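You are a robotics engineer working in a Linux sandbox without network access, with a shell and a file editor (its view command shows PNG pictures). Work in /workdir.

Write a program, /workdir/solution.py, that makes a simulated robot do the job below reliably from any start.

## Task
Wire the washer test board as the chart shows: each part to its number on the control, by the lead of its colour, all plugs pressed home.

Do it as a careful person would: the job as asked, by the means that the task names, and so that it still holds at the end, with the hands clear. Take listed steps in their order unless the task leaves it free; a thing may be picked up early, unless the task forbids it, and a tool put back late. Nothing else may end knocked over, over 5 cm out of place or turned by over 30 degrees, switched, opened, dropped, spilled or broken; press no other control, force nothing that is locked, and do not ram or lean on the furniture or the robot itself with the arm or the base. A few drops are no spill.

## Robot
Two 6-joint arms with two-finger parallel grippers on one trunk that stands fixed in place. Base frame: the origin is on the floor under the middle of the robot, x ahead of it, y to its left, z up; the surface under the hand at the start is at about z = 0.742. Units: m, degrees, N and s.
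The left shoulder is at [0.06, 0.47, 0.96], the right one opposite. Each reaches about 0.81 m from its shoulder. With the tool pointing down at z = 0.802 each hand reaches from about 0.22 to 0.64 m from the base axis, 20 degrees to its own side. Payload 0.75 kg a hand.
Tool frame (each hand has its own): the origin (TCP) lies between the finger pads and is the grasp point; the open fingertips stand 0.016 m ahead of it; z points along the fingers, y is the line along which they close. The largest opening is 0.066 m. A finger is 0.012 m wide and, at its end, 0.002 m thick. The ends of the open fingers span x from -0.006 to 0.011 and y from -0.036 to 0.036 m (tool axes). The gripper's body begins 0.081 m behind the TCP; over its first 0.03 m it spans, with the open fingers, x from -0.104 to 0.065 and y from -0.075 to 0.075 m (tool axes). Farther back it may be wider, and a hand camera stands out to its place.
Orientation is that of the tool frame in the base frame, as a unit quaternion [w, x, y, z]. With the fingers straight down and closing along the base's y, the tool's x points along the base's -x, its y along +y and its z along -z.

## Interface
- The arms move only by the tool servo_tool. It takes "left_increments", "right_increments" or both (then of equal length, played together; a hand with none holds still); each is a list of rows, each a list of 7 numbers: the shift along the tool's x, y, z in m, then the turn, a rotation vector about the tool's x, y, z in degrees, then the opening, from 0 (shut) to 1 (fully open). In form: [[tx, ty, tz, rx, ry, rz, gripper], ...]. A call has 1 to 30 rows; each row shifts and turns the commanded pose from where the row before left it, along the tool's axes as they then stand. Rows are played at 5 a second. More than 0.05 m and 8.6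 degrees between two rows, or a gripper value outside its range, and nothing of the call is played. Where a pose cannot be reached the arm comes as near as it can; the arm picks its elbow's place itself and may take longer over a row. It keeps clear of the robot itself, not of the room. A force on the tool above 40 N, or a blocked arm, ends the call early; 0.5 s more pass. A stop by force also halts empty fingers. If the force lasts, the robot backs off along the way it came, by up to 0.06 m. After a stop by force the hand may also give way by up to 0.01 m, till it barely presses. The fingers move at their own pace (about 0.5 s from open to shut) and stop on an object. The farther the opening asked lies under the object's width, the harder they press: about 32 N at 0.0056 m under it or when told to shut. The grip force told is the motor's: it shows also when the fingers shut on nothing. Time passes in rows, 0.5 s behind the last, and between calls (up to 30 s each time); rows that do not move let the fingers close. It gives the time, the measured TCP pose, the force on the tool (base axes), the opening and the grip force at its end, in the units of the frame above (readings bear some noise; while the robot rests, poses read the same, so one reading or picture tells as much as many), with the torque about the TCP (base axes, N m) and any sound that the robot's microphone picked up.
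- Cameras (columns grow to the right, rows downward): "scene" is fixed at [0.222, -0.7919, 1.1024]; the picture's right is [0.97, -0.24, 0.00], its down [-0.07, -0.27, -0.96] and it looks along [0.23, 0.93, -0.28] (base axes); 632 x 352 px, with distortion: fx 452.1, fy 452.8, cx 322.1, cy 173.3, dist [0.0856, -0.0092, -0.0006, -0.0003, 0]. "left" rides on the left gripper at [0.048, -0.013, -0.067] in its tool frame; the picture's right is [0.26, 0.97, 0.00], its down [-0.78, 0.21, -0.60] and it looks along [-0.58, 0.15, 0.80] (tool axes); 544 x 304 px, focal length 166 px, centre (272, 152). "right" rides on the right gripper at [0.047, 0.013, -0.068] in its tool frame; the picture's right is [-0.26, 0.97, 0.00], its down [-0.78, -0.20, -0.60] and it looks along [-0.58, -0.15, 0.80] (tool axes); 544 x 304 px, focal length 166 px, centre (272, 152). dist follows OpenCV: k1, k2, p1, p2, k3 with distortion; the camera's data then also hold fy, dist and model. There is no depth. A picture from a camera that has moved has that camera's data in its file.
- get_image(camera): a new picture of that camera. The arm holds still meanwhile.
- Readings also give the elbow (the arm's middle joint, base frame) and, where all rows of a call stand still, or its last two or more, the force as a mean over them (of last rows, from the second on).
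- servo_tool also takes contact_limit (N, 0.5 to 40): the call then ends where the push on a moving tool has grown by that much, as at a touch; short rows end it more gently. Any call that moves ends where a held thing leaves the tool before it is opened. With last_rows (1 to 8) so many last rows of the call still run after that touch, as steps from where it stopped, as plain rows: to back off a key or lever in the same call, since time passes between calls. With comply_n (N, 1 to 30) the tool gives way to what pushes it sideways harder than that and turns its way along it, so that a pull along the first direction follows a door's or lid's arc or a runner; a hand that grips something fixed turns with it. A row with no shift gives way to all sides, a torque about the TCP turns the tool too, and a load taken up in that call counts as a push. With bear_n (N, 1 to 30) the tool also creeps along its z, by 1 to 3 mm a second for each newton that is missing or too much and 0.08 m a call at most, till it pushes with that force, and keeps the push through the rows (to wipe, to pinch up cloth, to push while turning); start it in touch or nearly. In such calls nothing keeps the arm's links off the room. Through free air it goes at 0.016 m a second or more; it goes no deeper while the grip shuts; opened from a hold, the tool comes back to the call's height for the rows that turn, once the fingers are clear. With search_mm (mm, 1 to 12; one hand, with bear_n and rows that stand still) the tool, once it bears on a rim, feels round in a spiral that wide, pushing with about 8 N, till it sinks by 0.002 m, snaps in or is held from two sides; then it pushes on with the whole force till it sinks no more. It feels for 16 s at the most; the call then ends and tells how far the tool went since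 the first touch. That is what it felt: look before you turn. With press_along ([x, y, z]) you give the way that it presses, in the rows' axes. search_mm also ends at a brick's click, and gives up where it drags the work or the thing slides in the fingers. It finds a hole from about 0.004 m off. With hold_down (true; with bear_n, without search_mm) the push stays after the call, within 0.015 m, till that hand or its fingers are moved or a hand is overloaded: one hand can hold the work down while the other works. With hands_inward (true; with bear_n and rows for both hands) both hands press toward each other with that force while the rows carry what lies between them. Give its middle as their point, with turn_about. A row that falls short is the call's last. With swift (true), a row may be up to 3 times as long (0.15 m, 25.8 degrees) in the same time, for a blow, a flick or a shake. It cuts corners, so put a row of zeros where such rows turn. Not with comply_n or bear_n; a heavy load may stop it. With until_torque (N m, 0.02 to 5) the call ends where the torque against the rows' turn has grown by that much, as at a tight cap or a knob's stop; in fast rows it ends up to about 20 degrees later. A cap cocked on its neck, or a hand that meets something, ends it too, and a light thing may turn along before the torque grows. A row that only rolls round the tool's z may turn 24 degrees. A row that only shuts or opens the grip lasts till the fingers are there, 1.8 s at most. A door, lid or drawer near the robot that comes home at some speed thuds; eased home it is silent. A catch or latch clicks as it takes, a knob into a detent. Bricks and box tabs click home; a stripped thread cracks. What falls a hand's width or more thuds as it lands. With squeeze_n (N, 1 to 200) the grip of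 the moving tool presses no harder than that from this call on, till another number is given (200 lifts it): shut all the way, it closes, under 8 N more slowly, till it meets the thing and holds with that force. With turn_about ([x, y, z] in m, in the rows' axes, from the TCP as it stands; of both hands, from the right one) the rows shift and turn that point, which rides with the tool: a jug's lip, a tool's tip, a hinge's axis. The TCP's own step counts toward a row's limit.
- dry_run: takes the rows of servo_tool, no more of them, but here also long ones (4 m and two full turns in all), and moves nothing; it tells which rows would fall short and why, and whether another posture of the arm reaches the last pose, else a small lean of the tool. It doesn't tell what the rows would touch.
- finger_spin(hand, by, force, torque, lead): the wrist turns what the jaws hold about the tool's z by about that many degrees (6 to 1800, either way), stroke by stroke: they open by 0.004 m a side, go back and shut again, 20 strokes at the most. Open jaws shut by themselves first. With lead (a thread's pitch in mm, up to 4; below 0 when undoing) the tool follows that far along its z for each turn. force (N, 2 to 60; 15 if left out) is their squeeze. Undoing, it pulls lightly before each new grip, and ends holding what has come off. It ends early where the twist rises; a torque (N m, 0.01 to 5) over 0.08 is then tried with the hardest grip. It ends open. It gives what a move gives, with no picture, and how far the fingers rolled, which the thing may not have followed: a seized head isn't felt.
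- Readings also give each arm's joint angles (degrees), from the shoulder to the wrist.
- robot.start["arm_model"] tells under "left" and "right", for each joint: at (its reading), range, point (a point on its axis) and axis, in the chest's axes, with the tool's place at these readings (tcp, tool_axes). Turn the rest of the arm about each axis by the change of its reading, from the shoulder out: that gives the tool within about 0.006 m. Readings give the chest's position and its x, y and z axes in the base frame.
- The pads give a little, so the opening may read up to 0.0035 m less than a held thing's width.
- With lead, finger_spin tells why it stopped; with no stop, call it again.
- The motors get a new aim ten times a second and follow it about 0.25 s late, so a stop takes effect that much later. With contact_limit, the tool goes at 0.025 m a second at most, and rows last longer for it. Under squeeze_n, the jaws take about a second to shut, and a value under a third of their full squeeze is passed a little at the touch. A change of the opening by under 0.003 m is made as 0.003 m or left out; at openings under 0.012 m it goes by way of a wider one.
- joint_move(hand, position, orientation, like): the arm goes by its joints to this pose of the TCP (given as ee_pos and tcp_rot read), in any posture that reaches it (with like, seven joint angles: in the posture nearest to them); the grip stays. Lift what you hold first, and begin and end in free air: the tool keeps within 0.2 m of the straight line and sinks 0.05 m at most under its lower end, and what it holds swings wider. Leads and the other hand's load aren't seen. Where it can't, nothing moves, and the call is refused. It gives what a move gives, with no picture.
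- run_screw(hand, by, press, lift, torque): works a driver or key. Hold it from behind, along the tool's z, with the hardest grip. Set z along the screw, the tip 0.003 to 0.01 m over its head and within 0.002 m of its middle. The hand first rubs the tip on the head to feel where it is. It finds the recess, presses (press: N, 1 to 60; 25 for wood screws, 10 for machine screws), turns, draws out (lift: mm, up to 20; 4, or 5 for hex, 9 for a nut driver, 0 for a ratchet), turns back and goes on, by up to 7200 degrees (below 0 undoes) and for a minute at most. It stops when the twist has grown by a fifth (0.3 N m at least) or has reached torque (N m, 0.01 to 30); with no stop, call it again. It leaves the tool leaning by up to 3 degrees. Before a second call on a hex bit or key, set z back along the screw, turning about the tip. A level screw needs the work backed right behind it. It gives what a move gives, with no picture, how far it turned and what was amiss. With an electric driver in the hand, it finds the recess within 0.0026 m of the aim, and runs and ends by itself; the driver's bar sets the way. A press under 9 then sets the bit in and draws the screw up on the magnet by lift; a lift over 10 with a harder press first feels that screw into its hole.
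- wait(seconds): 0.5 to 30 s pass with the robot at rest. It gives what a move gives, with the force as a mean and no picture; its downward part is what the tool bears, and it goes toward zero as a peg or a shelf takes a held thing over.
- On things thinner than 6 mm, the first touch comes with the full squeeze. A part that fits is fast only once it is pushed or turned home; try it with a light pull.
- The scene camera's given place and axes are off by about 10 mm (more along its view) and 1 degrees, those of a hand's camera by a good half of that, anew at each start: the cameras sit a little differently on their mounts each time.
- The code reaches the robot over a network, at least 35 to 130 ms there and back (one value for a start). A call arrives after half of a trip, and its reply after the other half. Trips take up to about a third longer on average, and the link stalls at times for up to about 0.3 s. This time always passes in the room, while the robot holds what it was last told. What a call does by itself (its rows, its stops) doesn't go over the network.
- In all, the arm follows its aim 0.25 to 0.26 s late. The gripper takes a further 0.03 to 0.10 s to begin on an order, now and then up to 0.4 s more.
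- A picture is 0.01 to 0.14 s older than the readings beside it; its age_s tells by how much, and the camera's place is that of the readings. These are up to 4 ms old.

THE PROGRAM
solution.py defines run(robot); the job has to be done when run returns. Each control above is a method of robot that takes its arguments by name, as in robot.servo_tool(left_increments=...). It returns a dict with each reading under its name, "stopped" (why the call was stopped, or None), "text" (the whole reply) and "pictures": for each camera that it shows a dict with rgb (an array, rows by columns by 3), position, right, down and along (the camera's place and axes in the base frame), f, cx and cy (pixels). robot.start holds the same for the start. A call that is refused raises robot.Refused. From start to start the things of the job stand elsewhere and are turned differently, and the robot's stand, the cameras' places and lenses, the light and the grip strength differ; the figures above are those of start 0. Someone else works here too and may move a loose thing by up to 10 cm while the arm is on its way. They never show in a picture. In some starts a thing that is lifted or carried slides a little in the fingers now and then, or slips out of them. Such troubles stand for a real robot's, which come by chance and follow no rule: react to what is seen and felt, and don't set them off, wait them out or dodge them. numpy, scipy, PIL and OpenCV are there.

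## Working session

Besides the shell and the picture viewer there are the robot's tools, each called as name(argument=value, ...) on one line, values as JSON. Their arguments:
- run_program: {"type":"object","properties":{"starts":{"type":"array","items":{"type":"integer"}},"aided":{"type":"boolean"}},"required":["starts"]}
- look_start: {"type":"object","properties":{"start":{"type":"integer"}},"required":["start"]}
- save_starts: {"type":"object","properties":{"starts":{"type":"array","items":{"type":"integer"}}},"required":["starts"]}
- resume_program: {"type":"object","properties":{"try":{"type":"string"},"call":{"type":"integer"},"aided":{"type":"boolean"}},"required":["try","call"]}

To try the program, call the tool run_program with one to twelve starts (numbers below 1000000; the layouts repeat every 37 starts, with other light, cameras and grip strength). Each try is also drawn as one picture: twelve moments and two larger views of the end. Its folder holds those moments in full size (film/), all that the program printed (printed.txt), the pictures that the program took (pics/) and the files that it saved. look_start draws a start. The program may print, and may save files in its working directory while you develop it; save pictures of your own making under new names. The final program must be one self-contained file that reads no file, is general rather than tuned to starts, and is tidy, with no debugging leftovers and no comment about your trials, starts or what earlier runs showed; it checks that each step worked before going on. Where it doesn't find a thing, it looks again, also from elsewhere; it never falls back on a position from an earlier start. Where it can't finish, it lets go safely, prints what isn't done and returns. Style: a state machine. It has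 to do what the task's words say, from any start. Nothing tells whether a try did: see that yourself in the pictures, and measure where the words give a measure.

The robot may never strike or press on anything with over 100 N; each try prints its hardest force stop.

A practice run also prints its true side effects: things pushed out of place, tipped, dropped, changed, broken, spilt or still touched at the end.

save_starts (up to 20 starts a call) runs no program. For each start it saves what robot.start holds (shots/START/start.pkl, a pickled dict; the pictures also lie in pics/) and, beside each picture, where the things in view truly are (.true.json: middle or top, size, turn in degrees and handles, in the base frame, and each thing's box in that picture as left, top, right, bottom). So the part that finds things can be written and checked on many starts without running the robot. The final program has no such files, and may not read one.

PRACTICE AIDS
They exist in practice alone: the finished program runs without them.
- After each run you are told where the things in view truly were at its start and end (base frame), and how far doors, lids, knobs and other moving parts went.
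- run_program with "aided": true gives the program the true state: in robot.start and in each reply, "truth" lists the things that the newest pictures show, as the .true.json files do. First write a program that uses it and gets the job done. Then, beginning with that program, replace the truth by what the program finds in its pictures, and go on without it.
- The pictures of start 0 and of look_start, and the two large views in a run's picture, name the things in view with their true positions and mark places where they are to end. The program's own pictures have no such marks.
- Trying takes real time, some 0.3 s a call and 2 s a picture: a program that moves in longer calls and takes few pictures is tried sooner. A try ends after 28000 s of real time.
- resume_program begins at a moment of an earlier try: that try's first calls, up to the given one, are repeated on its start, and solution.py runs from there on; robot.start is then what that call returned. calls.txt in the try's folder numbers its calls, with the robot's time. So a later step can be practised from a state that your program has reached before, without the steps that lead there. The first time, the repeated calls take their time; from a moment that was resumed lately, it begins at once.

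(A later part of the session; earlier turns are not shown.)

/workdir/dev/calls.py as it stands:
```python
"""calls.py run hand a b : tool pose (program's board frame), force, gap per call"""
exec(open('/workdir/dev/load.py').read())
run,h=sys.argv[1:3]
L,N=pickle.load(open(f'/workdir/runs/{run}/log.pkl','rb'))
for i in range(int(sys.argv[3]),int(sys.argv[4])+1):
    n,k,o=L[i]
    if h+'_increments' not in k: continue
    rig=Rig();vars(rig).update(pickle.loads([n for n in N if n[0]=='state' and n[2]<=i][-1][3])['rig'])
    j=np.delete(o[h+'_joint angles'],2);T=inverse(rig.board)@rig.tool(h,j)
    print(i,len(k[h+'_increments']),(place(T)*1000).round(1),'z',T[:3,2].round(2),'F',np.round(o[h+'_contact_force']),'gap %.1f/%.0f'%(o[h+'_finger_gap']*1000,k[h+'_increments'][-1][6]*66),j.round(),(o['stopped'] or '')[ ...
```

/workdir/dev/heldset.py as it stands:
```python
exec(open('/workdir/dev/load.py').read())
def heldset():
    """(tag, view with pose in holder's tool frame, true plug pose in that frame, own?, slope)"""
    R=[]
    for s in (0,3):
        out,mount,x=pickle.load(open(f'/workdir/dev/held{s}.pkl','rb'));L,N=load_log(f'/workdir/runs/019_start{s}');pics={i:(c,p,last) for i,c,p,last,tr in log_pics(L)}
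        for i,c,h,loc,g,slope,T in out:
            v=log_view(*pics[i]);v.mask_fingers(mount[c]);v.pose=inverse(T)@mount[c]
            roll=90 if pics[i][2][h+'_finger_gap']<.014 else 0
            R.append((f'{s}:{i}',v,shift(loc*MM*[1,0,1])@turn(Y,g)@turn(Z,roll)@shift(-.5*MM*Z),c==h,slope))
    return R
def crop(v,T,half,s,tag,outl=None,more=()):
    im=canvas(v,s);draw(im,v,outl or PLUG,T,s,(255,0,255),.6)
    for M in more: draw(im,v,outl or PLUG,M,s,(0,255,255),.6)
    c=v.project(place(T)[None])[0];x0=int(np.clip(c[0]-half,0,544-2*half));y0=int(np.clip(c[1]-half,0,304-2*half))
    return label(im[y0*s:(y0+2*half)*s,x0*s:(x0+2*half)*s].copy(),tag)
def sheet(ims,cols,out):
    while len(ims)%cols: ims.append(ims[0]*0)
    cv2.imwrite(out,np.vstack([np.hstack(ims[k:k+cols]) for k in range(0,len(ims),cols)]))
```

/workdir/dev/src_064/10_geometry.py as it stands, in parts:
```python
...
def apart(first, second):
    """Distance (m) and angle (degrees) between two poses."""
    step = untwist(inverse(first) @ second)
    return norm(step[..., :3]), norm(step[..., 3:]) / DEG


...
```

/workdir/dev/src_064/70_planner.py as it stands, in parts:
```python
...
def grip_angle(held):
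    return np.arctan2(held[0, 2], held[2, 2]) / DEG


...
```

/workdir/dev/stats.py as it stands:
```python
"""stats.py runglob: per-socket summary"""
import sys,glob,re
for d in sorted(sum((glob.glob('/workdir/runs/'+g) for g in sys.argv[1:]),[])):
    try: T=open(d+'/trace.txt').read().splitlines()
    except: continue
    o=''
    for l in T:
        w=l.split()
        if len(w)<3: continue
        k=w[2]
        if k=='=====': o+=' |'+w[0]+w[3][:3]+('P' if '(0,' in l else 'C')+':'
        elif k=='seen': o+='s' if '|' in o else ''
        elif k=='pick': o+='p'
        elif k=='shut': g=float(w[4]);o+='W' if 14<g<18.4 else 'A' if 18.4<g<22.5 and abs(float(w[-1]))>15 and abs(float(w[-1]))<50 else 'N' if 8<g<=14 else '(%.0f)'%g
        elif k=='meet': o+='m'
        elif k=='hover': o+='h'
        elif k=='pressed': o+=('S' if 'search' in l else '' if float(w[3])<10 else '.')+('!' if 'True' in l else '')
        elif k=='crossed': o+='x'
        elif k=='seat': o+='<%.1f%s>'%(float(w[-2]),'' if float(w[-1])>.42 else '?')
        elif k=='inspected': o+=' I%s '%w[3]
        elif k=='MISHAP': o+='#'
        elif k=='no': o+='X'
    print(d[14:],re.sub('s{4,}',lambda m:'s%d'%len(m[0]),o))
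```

```bash
cd /workdir && cat dev/ed.py; echo ----; cat dev/t_held4.py; echo ----; cat dev/shots.py; echo ---; cat dev/st.sh; ls dev; ls runs | tail -30
```

```text
def sub(p,*pairs):
    p='/workdir/src/'+p;s=open(p).read()
    for a,b in pairs:
        assert s.count(a)==1,(p,a,s.count(a))
        s=s.replace(a,b)
    open(p,'w').write(s)
def between(p,a,b,new):
    p='/workdir/src/'+p;s=open(p).read();i=s.index(a);j=s.index(b,i+1) if b else len(s)
    open(p,'w').write(s[:i]+new+s[j:])
----
exec(open('/workdir/dev/heldset.py').read())
R=pickle.load(open('/tmp/held3.pkl','rb'));ims=[]
def choose(F,stops,wc,wp=0):
    for stage,stop in enumerate(stops):
        b=max((f for f in F if f[0]<=stage),key=lambda f:f[1]-f[2]+wc*f[3])
        if b[1]>stop: break
    return b
for r in R:
    B=[choose(r['F'],s,w) for s,w in(((.57,.47,0),0),((.57,.57,0),.18))]
    if max(apart(B[0][4],b[4])[1] for b in B)>10 or max(apart(B[0][4],b[4])[0] for b in B)>.003:
        tl=lambda b:np.degrees(np.arccos(abs((r['tool']@b[4])[2,2])))
        print(r['tag'],r['col'],r['n'],'prior %.0f'%grip_angle(r['held']),*['| %.2f c%.2f a%.0f tilt %.0f'%(b[1],b[3],grip_angle(b[4]),tl(b)) for b in B],'TRUE',[t.get('tilt') for t in r['truth']])
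import collections;print(collections.Counter((r['col'],r['n']) for r in R))
----
"""shots.py run out.png cols half scale idx... : crops round the plug estimate with outline"""
exec(open('/workdir/dev/load.py').read())
run,out,cols,half,s=sys.argv[1],sys.argv[2],int(sys.argv[3]),int(sys.argv[4]),int(sys.argv[5])
L,N=load_log(run)
pics={i:(c,p,last) for i,c,p,last,_ in log_pics(L)}
want=sys.argv[6:]
ims=[]
for n in N:
    if n[0]!='shot': continue
    _,tag,i,T,vp=n
    if not any((w==tag) or (w.isdigit() and int(w)==i) or ('-' in w and int(w.split('-')[0])<=i<=int(w.split('-')[1])) for w in want): continue
    v=log_view(*pics[i]);im=canvas(v,s);draw(im,v,PLUG,T,s,(255,0,255),.6)
    c=v.project(place(T)[None])[0];x0=int(np.clip(c[0]-half,0,544-2*half));y0=int(np.clip(c[1]-half,0,304-2*half))
    ims.append(label(im[y0*s:(y0+2*half)*s,x0*s:(x0+2*half)*s].copy(),f'{i} {tag} {v.hand[0]}'))
while len(ims)%cols: ims.append(ims[0]*0)
cv2.imwrite(out,np.vstack([np.hstack(ims[k:k+cols]) for k in range(0,len(ims),cols)]))
---
python3 /workdir/dev/stats.py "$@" | sed -E 's/\|[0-9]+[a-z]{3}[PC]:s{1,3}pp[WN]m[WN]{0,2}hS?\.{1,4}!\.!<[-0-9.]+> //g; s/(<[-0-9.]+>){10} I10/I10/' | cut -c1-420
across.py
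ba.py
boards.pkl
boards0.pkl
bot0.py
bot1.py
bot2.py
build.py
calib1.pkl
calib1.py
calib2.py
calib3.py
calib4.py
calib5.py
calls.py
debug.py
descent.py
drags.py
ed.py
escmain.py
exp.py
final.py
findset.py
finger_ba.py
fric.py
fric2.py
grid.py
handmain.py
held0.pkl
held3.pkl
heldset.py
hist.py
ins.py
kin.py
lagof.py
lay.py
lib0.py
load.py
lost.py
m_collect.py
m_collect2.py
mkfind.py
mkmounts.py
mont.py
mountpic.py
mounts.pkl
near.py
ortho.py
path.py
pic.py
picks.py
plot.py
presses.py
radial.py
seat.py
seat2.py
seat3.py
shots.py
snags.py
snapmain.py
sock.py
src_020
src_022
src_028
src_040
src_044
src_060
src_064
st.sh
stations.py
stats.py
stiff.py
t_aim.py
t_dims.py
t_find.py
t_find2.py
t_held.py
t_held2.py
t_held3.py
t_held4.py
t_hue.py
t_mount.py
t_mount2.py
t_ortho.py
t_plan.py
t_plugs.py
t_seat.py
t_seat2.py
t_seat3.py
tails.py
tr.py
truth.py
why.py
wrap.py
057_start161
058_start155
059_start161
060_start186
060_start189
060_start191
060_start192
060_start198
060_start202
060_start205
060_start206
060_start207
060_start212
060_start218
060_start220
061_start206
062_start218
063_start205
064_start222
064_start224
064_start225
064_start227
064_start241
064_start245
064_start246
064_start247
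064_start248
064_start250
064_start251
064_start252
```

```bash
cd /workdir && python3 dev/tr.py runs/064_start245 345 412 2>&1 | cut -c1-220 | head -80; python3 dev/shots.py runs/064_start245 view/p1.png 4 70 3 350-410; sed -n 275,286p src/80_job.py
```

```text
Traceback (most recent call last):
  File "/workdir/dev/tr.py", line 4, in <module>
    L,N=pickle.load(open(run+'/log.pkl','rb'));B=np.linalg.inv(pickle.loads([n for n in N if n[0]=='state'][-1][3])['rig']['board'])
                    ~~~~^^^^^^^^^^^^^^^^^^^^^
FileNotFoundError: [Errno 2] No such file or directory: '/workdir/runs/runs/064_start245/log.pkl'
        return shift(place((self.held_pose() - pose @ self.held) @ shift(TIP * Z * MM))) @ pose

    def press(self, pose, lag, force, wiggles=5):
        """Press down on the held plug from the height that it has got to; a negative force pulls."""
        sunk = self.arms.pose(self.holder)[2, 3] - pose[2, 3] - 2 * MM * (force > 0)
        self.arms.bear(self.holder, shift(sunk * Z) @ pose, force, lag, wiggles)
        if wiggles: note("pressed", force, "snap" in self.arms.sounds, mmdeg(inverse(self.plan.socket_pose(self.socket)) @ self.held_pose()), np.array(self.arms.reply[self.holder + "_contact_force"]))  #D

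    def press_home(self, pose, lag):
        """While the tip is in the mouth, press harder and straighter till it snaps, and once more; then ease off."""
        for force, depth in ((12, 0.8), (16, 1.8), (20, 2.2), (24, 2.5), (28, 2.5), (20, 2.5)):
            if "snap" not in self.arms.sounds and depth * MM < self.depth() < 11 * MM:
```

View /workdir/view/p1.png

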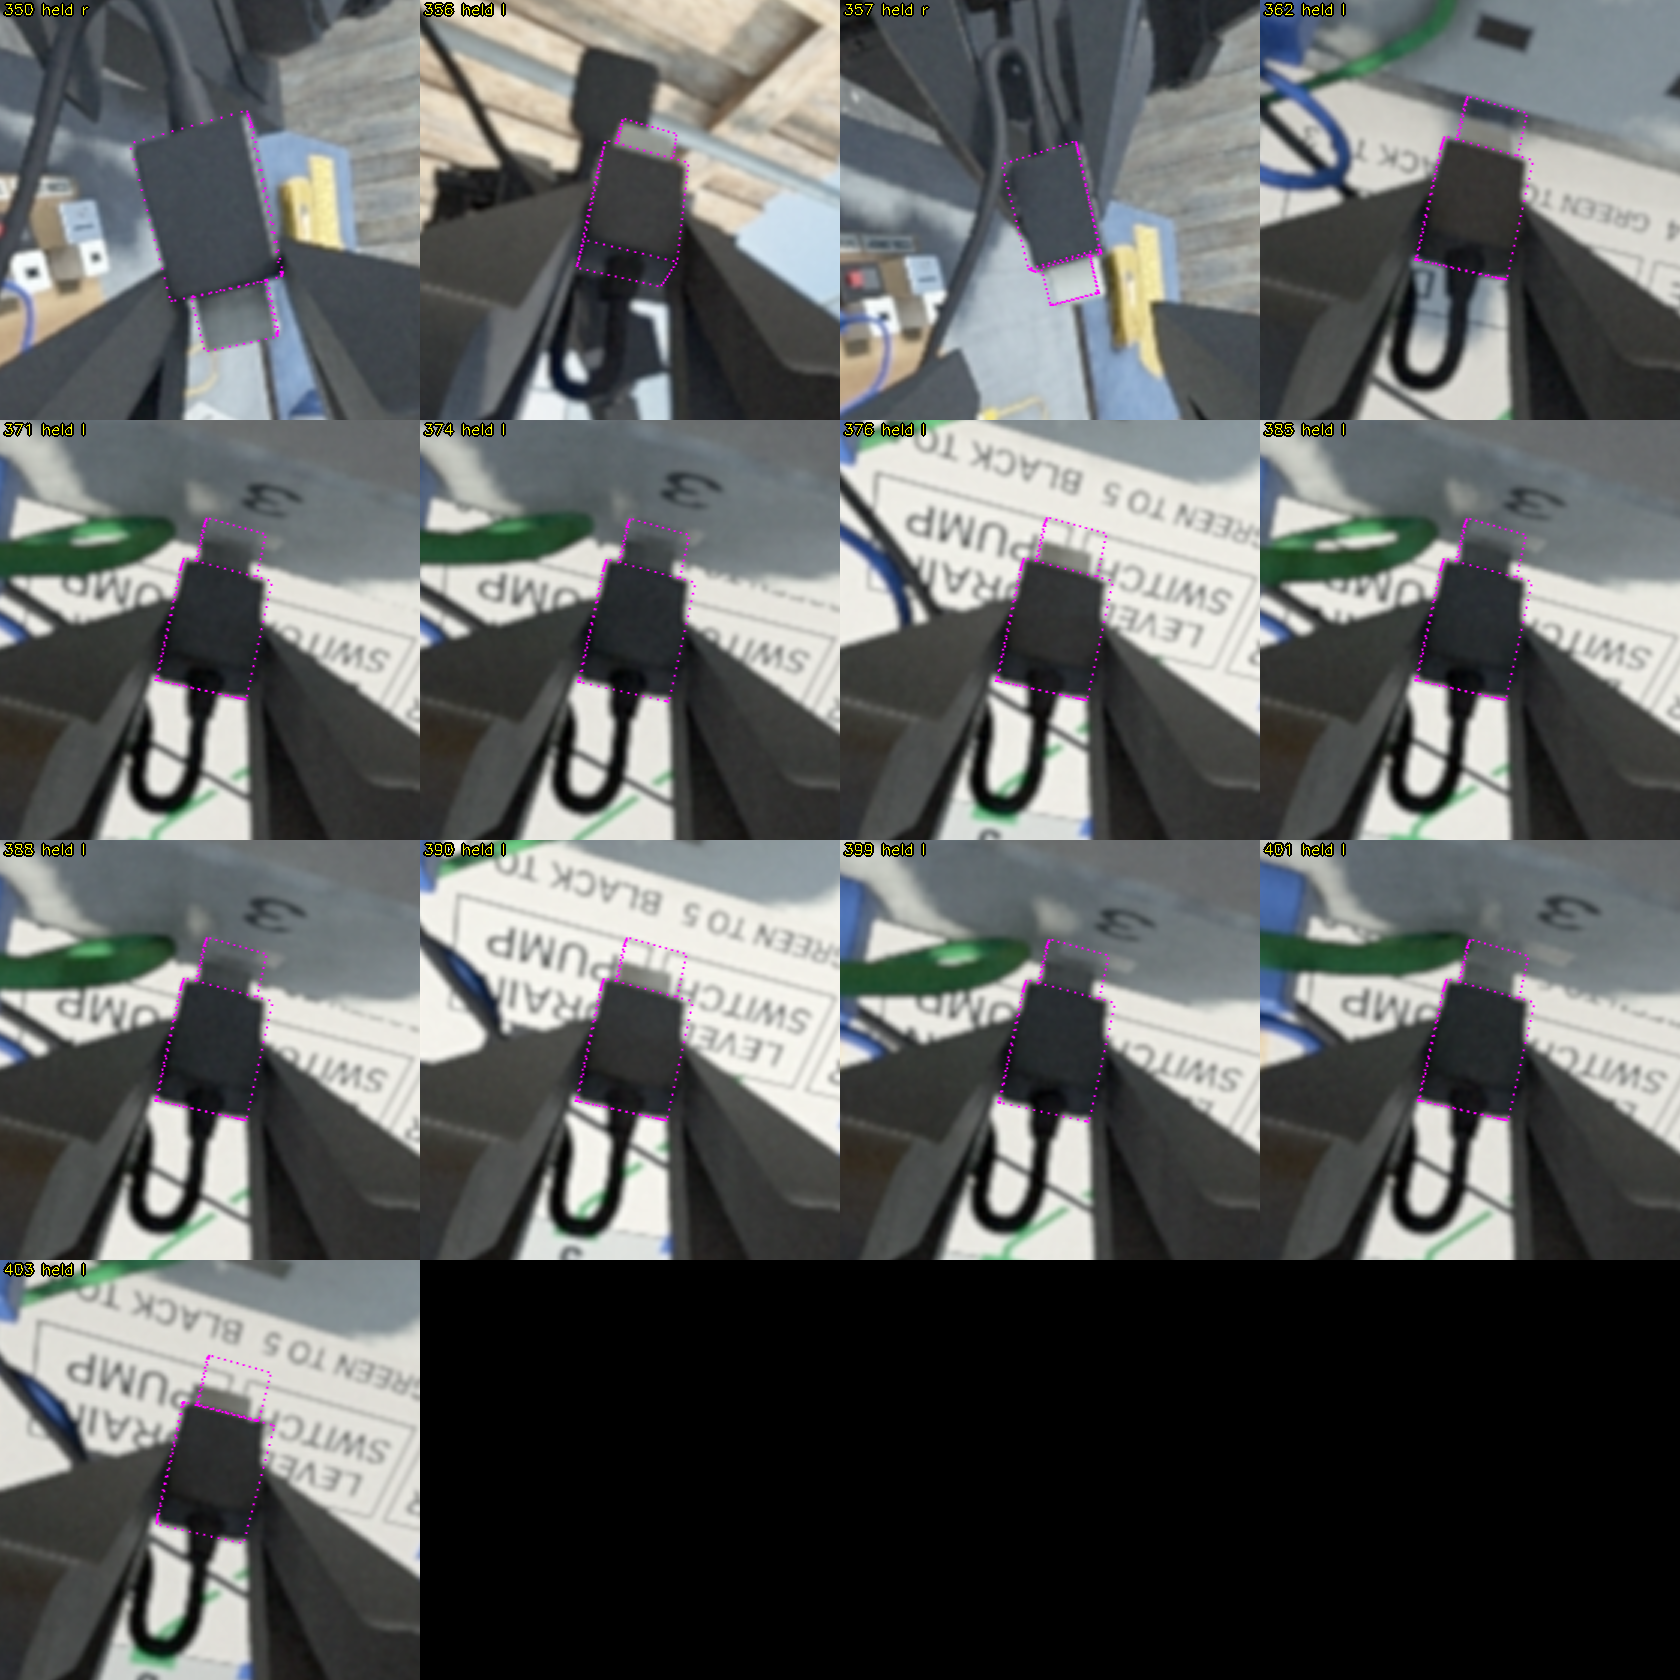

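```bash
cd /workdir && cat dev/heldset.py; cat dev/t_held3.py; cat src/20_edges.py | sed -n 60,139p; python3 dev/tr.py 064_start245 345 380 2>&1 | cut -c1-200 | head -40
```

```text
exec(open('/workdir/dev/load.py').read())
def heldset():
    """(tag, view with pose in holder's tool frame, true plug pose in that frame, own?, slope)"""
    R=[]
    for s in (0,3):
        out,mount,x=pickle.load(open(f'/workdir/dev/held{s}.pkl','rb'));L,N=load_log(f'/workdir/runs/019_start{s}');pics={i:(c,p,last) for i,c,p,last,tr in log_pics(L)}
        for i,c,h,loc,g,slope,T in out:
            v=log_view(*pics[i]);v.mask_fingers(mount[c]);v.pose=inverse(T)@mount[c]
            roll=90 if pics[i][2][h+'_finger_gap']<.014 else 0
            R.append((f'{s}:{i}',v,shift(loc*MM*[1,0,1])@turn(Y,g)@turn(Z,roll)@shift(-.5*MM*Z),c==h,slope))
    return R
def crop(v,T,half,s,tag,outl=None,more=()):
    im=canvas(v,s);draw(im,v,outl or PLUG,T,s,(255,0,255),.6)
    for M in more: draw(im,v,outl or PLUG,M,s,(0,255,255),.6)
    c=v.project(place(T)[None])[0];x0=int(np.clip(c[0]-half,0,544-2*half));y0=int(np.clip(c[1]-half,0,304-2*half))
    return label(im[y0*s:(y0+2*half)*s,x0*s:(x0+2*half)*s].copy(),tag)
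def sheet(ims,cols,out):
    while len(ims)%cols: ims.append(ims[0]*0)
    cv2.imwrite(out,np.vstack([np.hstack(ims[k:k+cols]) for k in range(0,len(ims),cols)]))
exec(open('/workdir/dev/heldset.py').read())
import re
from multiprocessing import Pool
def one(d):
    out=[];T=open(d+'/trace.txt').read().splitlines();W=[]
    for l in T:
        w=l.split()
        if len(w)>3 and w[2]=='=====': col=w[3]
        m=re.search(r'held ((?:left |right )+)(\S+) (\S+) \[(\S+) (\S+)\] (\S+) moved (\S+) \[(\S+) (\S+)\] (\S+)',l)
        if m and float(m[2])<=.575: W.append((int(w[0]),len(m[1].split()),col,[float(x) for x in m.groups()[1:]]))
    if not W: return out
    L,N=load_log(d);pics={i:(c,p,last,tr) for i,c,p,last,tr in log_pics(L)};S={n[2]:n for n in N if n[0]=='shot'}
    rig=Rig();vars(rig).update(pickle.loads([n for n in N if n[0]=='state'][-1][3])['rig'])
    for i,k,col,(share,met,x,z,a,roll,dx,dz,da) in W:
        V=[];holder=None
        for j in range(i-k+1,i+1):
            c,p,la,_=pics[j];v=log_view(c,p,la);v.pose=S[j][4];V.append(v)
            if .008<v.gap<.0225: holder=v
            else: v.mask_fingers(rig.mount[c])
        if holder is None: continue
        tool=holder.pose@inverse(rig.mount[holder.hand])
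        held=squared_up(shift(np.array([x-dx,0,z-dz])*MM)@turn(Y,a-da)@turn(Z,roll),holder.gap);F=[]
        for stage,changes in enumerate((lattice((0,4,-4),[0],[0]),lattice([0],(0,5,-5),np.arange(-60,61,12)),lattice([0],(0,8,-8),wrap(np.arange(72,290,12))))):
            for across,along,angle in changes:
                start=shift(PAD+across*MM*X)@turn(Y,angle)@shift(-PAD)@held@shift(along*MM*Z)
                pose,fit=fit_plug(V,tool@start,np.r_[(2-1.7*np.abs(held[1,:3])**2)*MM,(0.5+4*np.abs(held[1,:3])+4*np.abs(held[1,:2]).min()*Z)*DEG],(9,4,3))
                F.append((stage,fit.share,(abs(across)+abs(along))/300+abs(angle)/1500,plug_contrast(V,col,pose[None])[0],inverse(tool)@pose,fit.met))
        tr=[t for j in range(i-k+1,i+1) for t in pics[j][3] or [] if t['name']==col+' plug' and norm(np.array(t['centre'])-place(tool))<.06]
        for v in V: v.maps={}
        out.append(dict(tag=d[14:]+':%d'%i,F=F,tool=tool,held=held,col=col,truth=tr[:1],view=holder,n=k))
    return out
with Pool(2) as P: R=sum(P.map(one,sorted(sum((glob.glob('runs/'+g) for g in sys.argv[1:]),[]))),[])
pickle.dump(R,open('/tmp/held3.pkl','wb'));print(len(R))
    size = norm(slope)
    before, peak, after = size[:, :-2], size[:, 1:-1], size[:, 2:]
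    contrast = norm(slope[:, 1:-1] / (profile[:, 2:-2] + 25))
    strength = contrast ** 2 / (contrast ** 2 + 0.1 ** 2)
    strength *= (peak > before) & (peak >= after) & (sample(view.clear, track[:, 2:-2]) > 0.99)
    strength *= slope[:, 1:-1].sum(-1) * darker[:, None] <= 0
    offset = steps[2:-2] + 0.25 * (after - before) / np.maximum(2 * peak - before - after, 1e-6)
    best = np.argsort(-strength, 1)[:, :keep]
    return np.clip(np.take_along_axis(offset, best, 1), -99, 99), np.take_along_axis(strength, best, 1)


def edge_terms(view, outline, poses, reach):
    """Edge candidates for the visible outline at poses[0], and how it moves with the other poses."""
    points = outline.rows[:, :3]
    pixels = view.project(carry(poses[0], points))
    shown = (sample(view.clear, pixels) > 0.99) & ~outline.hidden(points, place(inverse(poses[0])))
    if not shown.any():
        return None
    rows, points, pixels = outline.rows[shown], points[shown], pixels[shown]
    along = view.project(carry(poses[0], points + rows[:, 3:6] * 0.1)) - pixels
    normals = unit(along[:, ::-1] * [1, -1])
    darkward = view.project(carry(poses[0], points + rows[:, 6:9] * 0.1)) - pixels
    darker = np.sign((darkward * normals).sum(1).round(6))
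    moves = ((view.project(carry(poses[1:], points)) - pixels) * normals).sum(-1).T
    weights = rows[:, 9] * np.minimum(1, 4 * norm(along))
    return (moves, weights, *find_edges(view, pixels, normals, darker, reach))


class Fit:
    """Parameters of a model, the share of its edges that were met, and what those tell."""

    def __init__(self, values, share=0.0, met=0.0, information=None):
        self.values, self.share, self.met, self.information = values, share, met, information


def fit_edges(views, outline, in_camera, spread, reaches, start=None, tries=40):
    """Lay an outline on the edges of the views.

    in_camera(view, values) gives the model's poses in the camera for rows of parameters, which are
    expected about zero with the covariance spread @ spread.T.
    """
    count = spread.shape[1]
    state = np.zeros(count) if start is None else np.linalg.lstsq(spread, start, rcond=None)[0]
    random = np.random.default_rng(0)
    for reach in reaches:
        nudged = (state + np.vstack([np.zeros(count), np.eye(count) * 0.01])) @ spread.T
        terms = [edge_terms(view, outline, in_camera(view, nudged), reach) for view in views]
        terms = [term for term in terms if term]
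        if not terms:
            return Fit(spread @ state)
        moves, weights, offsets, strengths = (np.concatenate(part) for part in zip(*terms))
        moves = moves / 0.01
        steps = random.normal(size=(tries, count)) * np.linspace(0, 1.5, tries)[:, None]
        steps /= np.maximum(1, np.abs(steps @ moves.T).mean(1) * 2 / reach)[:, None]
        for blur in np.r_[np.geomspace(max(1, reach / 4), 0.7, 8), 0.7, 0.7]:
            misses = offsets - (steps @ moves.T)[..., None]
            votes = strengths * np.exp(-0.5 * np.minimum((misses / blur) ** 2, 60))
            belief = votes * (0.5 * weights / blur ** 2 / (votes.sum(-1) + 0.2))[..., None]
            information = (moves.T * belief.sum(-1)[:, None]) @ moves
            pull = (belief * misses).sum(-1) @ moves - (state + steps)
            steps += np.linalg.solve(information + np.eye(count), pull[..., None])[..., 0]
        met = votes.max(-1) @ weights
        best = np.argmax(met - 0.5 * norm(state + steps) ** 2)
        state, tries = state + steps[best], max(4, tries // 4)
    scale = np.linalg.pinv(spread)
    return Fit(spread @ state, met[best] / weights.sum(), met[best], scale.T @ information[best] @ scale)


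def climb(score, starts, spread, rounds=6, brood=60):
    """Random hill climbing from each row of starts; gives the rows and scores, best first."""
    random = np.random.default_rng(0)
    rows = np.arange(len(starts))
    for size in np.geomspace(1, 0.25, rounds):
        steps = random.normal(size=(len(starts), brood, len(spread))) * spread * size
        steps[:, 0] = 0
        trials = starts[:, None] + steps
        scores = score(trials.reshape(-1, len(spread))).reshape(-1, brood)
        starts = trials[rows, scores.argmax(1)]
    order = np.argsort(-scores.max(1))
    return starts[order], scores.max(1)[order]
346 t596 held right 0.802 96.4 [15.1 16.1] -111 moved 14.7 [0.9 -0.1] 1.53
346 t596 meet 1.76 [-18.2 -122 228] [0.0 1.0 0.1] 0.2 [29 26 92 78 79 -25] [80 37 89 -114 66 41]
350 t606 held left right 0.605 122 [14.9 16.5] -113 moved 0.0201 [-0.2 0.4] -2.19
353 t611 shut left 17 [5.0 -0.2 14.2] 27.6 0.0284
357 t614 held left right 0.587 122 [5.1 14.2] 28.3 moved 0.164 [0.1 -0.1] 0.647
362 t628 held left 0.527 59.1 [4.9 12.9] 54.4 moved -0.0519 [-0.2 -1.3] 26.1
364 t633 hover [0.3 -0.9 -4.1 0.2 0.2 0.2] [59 47 83 -72 49 117]
365 t634 pressed 2 False [-0.0 0.0 1.0 -0.2 -0.2 0.3] [-5.0 6.9 8.2]
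366 t635 pressed 9 False [-0.5 -0.4 1.2 0.1 -0.5 0.1] [-4.8 2.4 13.8]
367 t638 pressed 9 False [-1.4 -1.2 1.0 0.2 -0.6 0.3] [-2.3 3.5 13.4]
370 t657 STOP stopped in row 1 (left hand): the force on the tool changed by as much as was asked now lies on the row's line, as f
370 t657 pressed 9 search False [-2.5 -1.1 1.5 0.8 -2.0 0.1] [-2.0 2.0 1.8]
371 t657 held left 0.529 58.9 [4.4 13.6] 54.8 moved -0.071 [-0.5 0.7] 0.439
372 t662 pressed 12 False [-5.4 -3.4 1.4 0.3 -0.1 0.5] [-4.1 3.4 15.8]
374 t664 held left 0.549 60.8 [4.4 12.9] 55.6 moved -0.0915 [0.0 -0.6] 0.737
376 t666 held left 0.594 66.4 [4.7 12.9] 55.2 moved -0.082 [0.3 -0.0] -0.388
378 t668 hover [0.2 0.7 -3.4 -0.2 -0.0 0.1] [59 47 83 -74 50 118]
379 t669 pressed 2 False [-0.5 0.5 1.2 0.2 -0.2 -0.1] [-5.0 6.6 6.4]
380 t670 pressed 9 False [-0.9 0.1 1.4 0.1 -0.4 -0.2] [-5.3 5.7 13.8]
```

```bash
cd /workdir && ls -la /tmp/held3.pkl; cp /tmp/held3.pkl /tmp/held3_old.pkl; nproc; time python3 dev/t_held3.py '064_*' '060_*'
```

```text
-rw-r--r-- 1 agent agent 754035023 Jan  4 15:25 /tmp/held3.pkl
2
126
real	1m43.369s
user	2m59.343s
sys	0m2.799s
```

```bash
cd /workdir && cat > dev/t_held5.py <<'E'
exec(open('/workdir/dev/heldset.py').read())
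R=[]
for f in ('/tmp/held3.pkl','/tmp/held3_old.pkl'):
    for r in pickle.load(open(f,'rb')):
        if r['n']==1 and r['tag'] not in [q['tag'] for q in R]: R.append(r)
pickle.dump(R,open('/tmp/held5.pkl','wb'))
print(len(R))
for r in R:
    F=r['F'];tl=lambda b:np.degrees(np.arccos(abs((r['tool']@b[4])[2,2])))
    b0=max((f for f in F if f[0]==0),key=lambda f:f[1]-f[2]+.18*f[3]);b=max(F,key=lambda f:f[1]-f[2]+.18*f[3])
    if apart(b0[4],b[4])[1]>10:
        print(r['tag'],r['col'][:3],'prior %.0f'%grip_angle(r['held']),*['| %.2f m%.0f c%.2f a%.0f tilt %.0f'%(x[1],x[5],x[3],grip_angle(x[4]),tl(x)) for x in (b0,b)],'TRUE',[t.get('tilt') for t in r['truth']])
E
python3 dev/t_held5.py
```

```text
171
198:292 bla prior -105 | 0.51 m56 c0.62 a-105 tilt 88 | 0.54 m66 c0.63 a-121 tilt 72 TRUE [90]
202:422 red prior 98 | 0.35 m45 c-0.34 a98 tilt 90 | 0.41 m48 c0.19 a78 tilt 70 TRUE [90]
222:347 bla prior 106 | 0.41 m43 c-0.70 a104 tilt 67 | 0.54 m30 c-0.02 a-31 tilt 68 TRUE [100]
245:362 bla prior 28 | 0.54 m56 c0.33 a25 tilt 3 | 0.53 m59 c0.51 a54 tilt 26 TRUE [4]
245:403 bla prior 55 | 0.51 m56 c0.56 a53 tilt 2 | 0.52 m62 c0.62 a67 tilt 12 TRUE [32]
245:438 bla prior 27 | 0.53 m55 c0.47 a28 tilt 1 | 0.55 m66 c0.58 a67 tilt 39 TRUE [3]
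245:450 bla prior 34 | 0.48 m51 c0.09 a31 tilt 4 | 0.47 m62 c0.48 a69 tilt 34 TRUE [6]
248:536 red prior 28 | 0.45 m52 c0.66 a37 tilt 6 | 0.48 m47 c0.63 a14 tilt 19 TRUE [5]
251:198 blu prior 31 | 0.51 m57 c-0.18 a32 tilt 2 | 0.53 m56 c0.11 a18 tilt 13 TRUE [1]
128:840 yel prior -90 | 0.40 m45 c0.17 a-90 tilt 89 | 0.44 m44 c0.65 a-60 tilt 59 TRUE [90]
128:875 yel prior 70 | 0.46 m57 c0.60 a70 tilt 3 | 0.48 m56 c0.58 a53 tilt 20 TRUE [6]
138:446 bla prior 26 | 0.56 m65 c-0.22 a35 tilt 7 | 0.51 m60 c0.53 a50 tilt 22 TRUE [5]
146:443 red prior -33 | 0.50 m30 c0.01 a-33 tilt 61 | 0.47 m45 c0.62 a20 tilt 8 TRUE [3]
158:286 bla prior -106 | 0.49 m50 c0.60 a-107 tilt 88 | 0.52 m68 c0.57 a-124 tilt 71 TRUE [90]
158:506 yel prior 83 | 0.50 m70 c0.66 a81 tilt 87 | 0.52 m74 c0.66 a70 tilt 75 TRUE [90]
165:426 red prior 90 | 0.33 m38 c-0.50 a92 tilt 86 | 0.57 m67 c0.61 a66 tilt 60 TRUE [90]
```

```bash
cd /workdir && python3 dev/tr.py 064_start247 424 442 2>&1 | cut -c1-220; python3 dev/calls.py 064_start247 left 427 438 2>&1 | cut -c1-220; sed -n 1,120p src/70_planner.py
```

```text
425 t748 seen red [-53 -260 -39 69] [-93 -286 -38 72] [-93 -286 -39 32] [-51 -261 -39 39] [-91 -286 -38 25] TRUE [ -97 -288  -38] t90 [ -57 -261  -38] t90
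427 t753 pick right 0.717 0.322 [-53 -260 -38] [57 0.2 -1.3] [-150 -0.0 100]
429 t755 pick right 0.727 0.345 [-53 -260 -37] [57 1.4 -2.0] [-150 -0.0 100]
435 t761 blocked [-0.6 1.6 1.3]
435 t761 straddle 0 [0.9 0.6 1.8]
436 t762 STOP stopped in row 1 (right hand): the force on the tool passed its limit at 53 N (the readings are from after the stop)
436 t762 shut right 26.3 [15.0 0.5 16.1] -113 0.169
438 t771 ===== red (0, 72) left


# ---------------------------------------------------------------- choosing grips and poses

HAND_CORNERS = np.array([(x, y * side, z) for side in (1, -1) for x, y, z in (
    (27, 42, -48), (-25, 42, -50), (66, 32, -62), (32, 75, -81), (-32, 75, -81), (-104, 30, -81),
    (-104, 30, -111), (45, 45, -200), (-45, 45, -200), (5, 32, -15))]) * MM
# Boxes (mm): the table, the board, the control and the parts in the board's frame; the robot's own deck.
FIXTURES = np.array([[(-900, -900, -900), (900, 900, TABLE_Z)], list(zip(BOARD_XS, BOARD_YS, (-90, BOARD_Z))),
                     [(103, -135, -90), (157, 135, 0)],
                     *([(-13, y - 15, -90), (13, y + 15, 0)] for y in PART_YS),
                     *([(-46, y - 22, -90), (-13, y + 22, 0)] for y in PART_YS)]) * MM
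DECK = np.array([[(-900, -900, 0), (160, 900, 830)]]) * MM


def grip_pose(angle, along, across=0.0):
    """A tool in the plug's frame, its pads at a place (mm), the plug's tip turned by angle to its camera."""
    return shift(np.array([across, 0, along]) * MM) @ turn(Y, -angle) @ shift(-PAD)


def grip_angle(held):
    return np.arctan2(held[0, 2], held[2, 2]) / DEG


def grip_place(held):
    """Where the pads lie in the plug's frame (mm)."""
    return carry(inverse(held), PAD[None])[0] / MM


def grip_roll(held):
    return wrap(np.arctan2(held[1, 0], held[1, 1]) / DEG, 180)


def grip_kind(gap):
    """How shut fingers hold a plug, by the gap between them."""
    return (None, "narrow", "wide", "across", None)[np.digitize(gap / MM, (8, 14, 18.4, 22.5))]


def squared_up(held, gap):
    """The pose of a plug in the tool's frame once the fingers have shut on it to this gap."""
    roll = {"narrow": 90, "wide": 0}.get(grip_kind(gap), grip_roll(held))
    return shift(place(held) * [1, 0, 1]) @ turn(Y, grip_angle(held)) @ turn(Z, roll)


def backed(poses, distance):
    return poses @ shift(-distance * Z)


def box_distance(points, boxes):
    """The signed distance of points from the nearest box."""
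    beyond = np.maximum(boxes[:, 0] - points[..., None, :], points[..., None, :] - boxes[:, 1])
    return (norm(np.maximum(beyond, 0)) + np.minimum(beyond.max(-1), 0)).min(-1)


class Planner:
    """Weighs tool poses by how easily an arm takes them and how clear the hand stays."""

    # Where the pads take a plug (mm along it), and the cost of the weaker grip across its corners.
    FRONT, REAR, ACROSS = 11, -4, 6.5

    def __init__(self, arms, seated):
        self.arms, self.rig, self.seated = arms, arms.rig, seated
        self.random = np.random.RandomState(0)

    def socket_pose(self, socket, height=0.0):
        """The pose of a plug with its tip this high over the socket's mouth."""
        return self.rig.board @ shift(np.array([*socket, TIP[2]]) * MM + height * Z) @ turn(Y, 180)

    def boxes(self):
        plugs = [[(x - 9, y - 12, 0), (x + 9, y + 12, 36)] for x, y in self.seated]
        return np.vstack([FIXTURES, np.reshape(plugs, (-1, 2, 3)) * MM])

    def clearance(self, points):
        """The signed distance of points from the table, the board with all that is on it, and the deck."""
        local = carry(inverse(self.rig.board), points)
        return np.minimum(box_distance(local, self.boxes()), box_distance(points, DECK))

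    def buried(self, points):
        """How far points lie below the top of what is at or right beside them."""
        local, boxes = carry(inverse(self.rig.board), points)[..., None, :], self.boxes()
        beside = np.maximum(boxes[:, 0] - local, local - boxes[:, 1])[..., :2].max(-1)
        return ((boxes[:, 1, 2] - local[..., 2]) * ramp(beside, 2 * MM, 0)).max(-1)

    def likely(self, points):
        """How well each place suits a loose plug, which lies on something and not in it."""
        clearance = self.clearance(points)
        return ramp(clearance, -3 * MM, 3 * MM) - 0.25 * ramp(clearance, 8 * MM, 22 * MM)

    def effort(self, hand, poses, room=0.02):
        corners = carry(poses, HAND_CORNERS)
        local, free = carry(inverse(self.rig.board), corners), self.clearance(corners).min(-1)
        chart = np.max([0.205 + 0.4 * local[..., 2] - 0.9 * local[..., 0], np.abs(local[..., 1]) - 0.27,
                        local[..., 2] - 0.225], 0).min(-1)
        crowding = 4 * np.maximum(0, 1 - free / room) ** 2 + 2 * np.maximum(0, 1 - chart / 0.03)
        return strain(self.rig.joints(hand, poses)) + crowding

    def ease(self, hand, wish, distance=0.03, angle=15, tool=np.eye(4)):
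        """A pose that the arm takes easily, with the frame that bears the tool near the wished one."""
        spread = np.array([distance] * 3 + [angle * DEG] * 3)

        def score(values):
            return -self.effort(hand, wish @ twist(values) @ tool, 0.04) - norm(values / spread) ** 2

        return wish @ twist(climb(score, np.zeros((1, 6)), spread, rounds=10)[0][0]) @ tool

    def pressing(self, hand, socket, grips):
        """The cost of pressing a plug home by each grip; the shoulder needs room to bear down."""
        poses = self.socket_pose(socket) @ grips
        return self.effort(hand, poses) + (np.maximum(0, self.rig.joints(hand, poses)[..., 1] - 57) / 4) ** 2

    def insertion(self, socket):
        """The hand and the grip that suit a socket best: across the plug's corners only for a far one."""
        angles, rolls = lattice(np.arange(25, 63, 2.5), (0, 32, -32)).T
        grips = turn(Z, rolls) @ grip_pose(angles, self.REAR)
        costs = np.array([self.pressing(hand, socket, grips) - SIDE[hand] * socket[1] / 40 for hand in HANDS])
        costs += ((angles - 30) / 18) ** 2 + self.ACROSS * (rolls != 0)
        hand, grip = np.unravel_index(costs.argmin(), costs.shape)
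        return HANDS[hand], grips[grip]

    def regrip(self, hand, socket):
```

```bash
cd /workdir && python3 dev/calls.py 064_start247 right 427 438 2>&1 | cut -c1-220; sed -n 120,194p src/70_planner.py; cat dev/calls.py
```

```text
428 2 [ -70.1 -237.1   -8.1] z [ 0.23 -0.33 -0.91] F [1. 2. 2.] gap 43.9/44 [ 54.  28. 116. -37.  48. -53.] 
430 1 [ -67.1 -239.2  -16.1] z [ 0.24 -0.33 -0.91] F [0. 2. 3.] gap 27.0/27 [ 54.  29. 117. -39.  46. -51.] 
431 1 [ -65.3 -242.6  -28.1] z [ 0.25 -0.34 -0.91] F [-1. -0.  4.] gap 27.0/27 [ 53.  31. 117. -41.  44. -48.] 
432 1 [ -65.2 -242.2  -28.1] z [ 0.25 -0.34 -0.91] F [-3.  1.  6.] gap 27.4/27 [ 53.  31. 117. -41.  44. -49.] 
433 1 [ -65.1 -242.7  -28.2] z [ 0.25 -0.34 -0.91] F [-5.  0. 10.] gap 27.4/27 [ 53.  31. 117. -41.  44. -49.] 
434 1 [ -64.9 -243.3  -28.5] z [ 0.25 -0.33 -0.91] F [-6.  3. 14.] gap 27.7/27 [ 53.  31. 117. -41.  44. -48.] 
435 1 [ -64.4 -242.4  -28.1] z [ 0.25 -0.33 -0.91] F [-15.  -3.  25.] gap 28.1/27 [ 53.  31. 117. -41.  44. -48.] 
436 2 [ -67.5 -245.   -28.4] z [ 0.24 -0.35 -0.91] F [2. 1. 2.] gap 26.3/0 [ 53.  31. 117. -40.  45. -48.] stopped in row 1 
437 2 [ -66.1 -243.6  -28.2] z [ 0.24 -0.34 -0.91] F [1. 2. 2.] gap 31.3/32 [ 53.  31. 117. -41.  45. -48.] 
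438 6 [ -69.8 -242.5  146.5] z [ 0.24 -0.34 -0.91] F [ 0. -0. -4.] gap 31.7/32 [ 54.   8. 110. -29.  71. -68.] 
    def regrip(self, hand, socket):
        """Some good grip on a plug that stands in its socket."""
        angles, rolls = lattice(np.arange(15, 63, 2.5), (0, 32, -32)).T
        grips = turn(Z, rolls) @ grip_pose(angles, self.REAR)
        costs = self.pressing(hand, socket, grips) + ((angles - 25) / 25) ** 2 + self.ACROSS * (rolls != 0)
        return grips[(costs + self.random.rand(len(costs))).argmin()]

    def pick(self, plug, stations, near=None, whim=0):
        """The cost, hand and tool pose for taking up a lying plug, each hand at its station along it."""
        upright = max((plug @ turn(Z, roll) for roll in range(0, 360, 90)), key=lambda pose: pose[2, 0])
        on_edge = abs(plug[2, 1]) > abs(plug[2, 0])
        upright = shift(np.clip(7.5 * MM - self.clearance(place(plug)[None])[0], -MM, 3 * MM) * Z) @ upright
        angle, lean, flip, rise = lattice(np.arange(37.5, 143, 7.5), np.arange(-40, 41, 5), (0, 180), (0, 3, 6)).T
        height, width = BODY[[1, 0]] if on_edge else BODY[:2]
        fingertips = lattice((-6, 11), (-width - 6.5, width + 6.5), [16]) * MM
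        options = []
        for hand, station in stations.items():
            pads = upright @ shift(station * MM * Z) @ turn(Z, lean) @ turn(Y, -angle)
            poses = shift(np.outer(rise + 0.12 * np.abs(lean), MM * Z)) @ pads @ turn(Z, flip) @ shift(-PAD)
            top_edges = carry(inverse(poses) @ upright, lattice([height], (-width, width), [station]) * MM)
            costs = (self.effort(hand, poses) + strain(self.rig.joints(hand, backed(poses, 0.04))) / 4
                     + (lean / 15) ** 2 + 20 * np.maximum(0, 0.8 + poses[:, 2, 2]) + (rise / (2 + 2 * on_edge)) ** 2
                     + 12 * ramp(self.buried(carry(poses, fingertips)).max(-1), 2 * MM, 11 * MM)
                     + 12 * ramp(top_edges[..., 2].max(-1), 11 * MM, 18 * MM))
            if station == self.FRONT:
                costs += ((angle - 110) / 20) ** 2 + UNREACHABLE * (angle < 90) + 3 * on_edge * (angle < 120)
            else:
                costs += ((angle - 80) / 30) ** 2 + flip / 150
            costs += whim * self.random.rand(len(costs)) if near is None else (apart(poses, near)[1] / 20) ** 2
            options.append((costs.min() + 2 * whim * self.random.rand(), hand, poses[costs.argmin()]))
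        return min(options, key=lambda option: option[0])

    def meeting(self, turns, last, anchor, reach):
        """The cost and plug pose that suit these turns of (hand, grip) and the way on to the last joints."""
        def score(values):
            poses, cost = twist(values), 0
            joints = [self.rig.joints(hand, poses @ grip) for hand, grip in turns]
            for hand, grip in turns:
                cost += self.effort(hand, poses @ grip, 0.11)
                cost += strain(self.rig.joints(hand, backed(poses @ grip, 0.06))) / 2
            cost += (norm(joints[0] - self.arms.joints(turns[0][0])) + norm(joints[-1] - last)) / 200
            cost += norm(joints[1] - self.arms.joints(turns[1][0])) / 400
            cost += sum((norm(again - joints[0]) / 120) ** 2 for again in joints[2:])
            cost += (np.maximum(0, norm(place(poses) - anchor) - reach) / 0.025) ** 2
            cost += (np.maximum(0, 0.3 - poses[:, 0, 3]) / 0.03) ** 2 + 4 * np.maximum(0, 0.2 - poses[:, 2, 2]) ** 2
            return -cost

        turned = Rotation.random(1200, random_state=self.random).as_rotvec()
        centre = anchor + unit(np.array([0.38, 0, 1.2]) - anchor) * reach
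        starts = np.c_[np.tile(centre, (len(turned), 1)), turned]
        starts = starts[np.argsort(-score(starts))[:4]]
        found, scores = climb(score, starts, np.array([0.03] * 3 + [0.2] * 3), rounds=8, brood=40)
        return -scores[0], twist(found[0])

    def handover(self, holder, held, socket, anchor, reach, whim):
        """Where to bring a held plug and the grips by which it gets ready; whim gives other ways a chance."""
        def facing(first, second):
            return first[:3, 2] @ second[:3, 2] < np.cos(108 * DEG)

        inserter, ready = self.insertion(socket)
        grip, helper = inverse(held), OTHER[inserter]
        last = self.rig.joints(inserter, self.socket_pose(socket) @ ready)
        rolls = turn(Z, np.arange(0, 360, 90))
        readies = rolls[::2] @ ready
        if holder == helper and grip_place(held)[2] < self.FRONT - 6:
            ways = []
        elif holder == helper:
            ways = [[(inserter, ready)] for ready in readies if facing(grip, ready)]
            ways = ways or [[(inserter, rear)] for rear in rolls @ grip_pose(45, self.REAR) if facing(grip, rear)]
        else:
            fronts = [*(rolls @ grip_pose(135, self.FRONT)), *(rolls @ grip_pose(165, self.FRONT))]
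            ways = [[(helper, front), (inserter, ready)] for front in fronts
                    for ready in readies if facing(grip, front) and facing(front, ready)]
        plans = [(*self.meeting([(holder, grip), *way], last, anchor, reach), way) for way in ways]
        return min(plans, key=lambda plan: plan[0] + whim * self.random.rand(), default=(np.inf, None, None))
"""calls.py run hand a b : tool pose (program's board frame), force, gap per call"""
exec(open('/workdir/dev/load.py').read())
run,h=sys.argv[1:3]
L,N=pickle.load(open(f'/workdir/runs/{run}/log.pkl','rb'))
for i in range(int(sys.argv[3]),int(sys.argv[4])+1):
    n,k,o=L[i]
    if h+'_increments' not in k: continue
    rig=Rig();vars(rig).update(pickle.loads([n for n in N if n[0]=='state' and n[2]<=i][-1][3])['rig'])
    j=np.delete(o[h+'_joint angles'],2);T=inverse(rig.board)@rig.tool(h,j)
    print(i,len(k[h+'_increments']),(place(T)*1000).round(1),'z',T[:3,2].round(2),'F',np.round(o[h+'_contact_force']),'gap %.1f/%.0f'%(o[h+'_finger_gap']*1000,k[h+'_increments'][-1][6]*66),j.round(),(o['stopped'] or '')[:17],*[l for l in o['text'].splitlines() if 'heard' in l])
```

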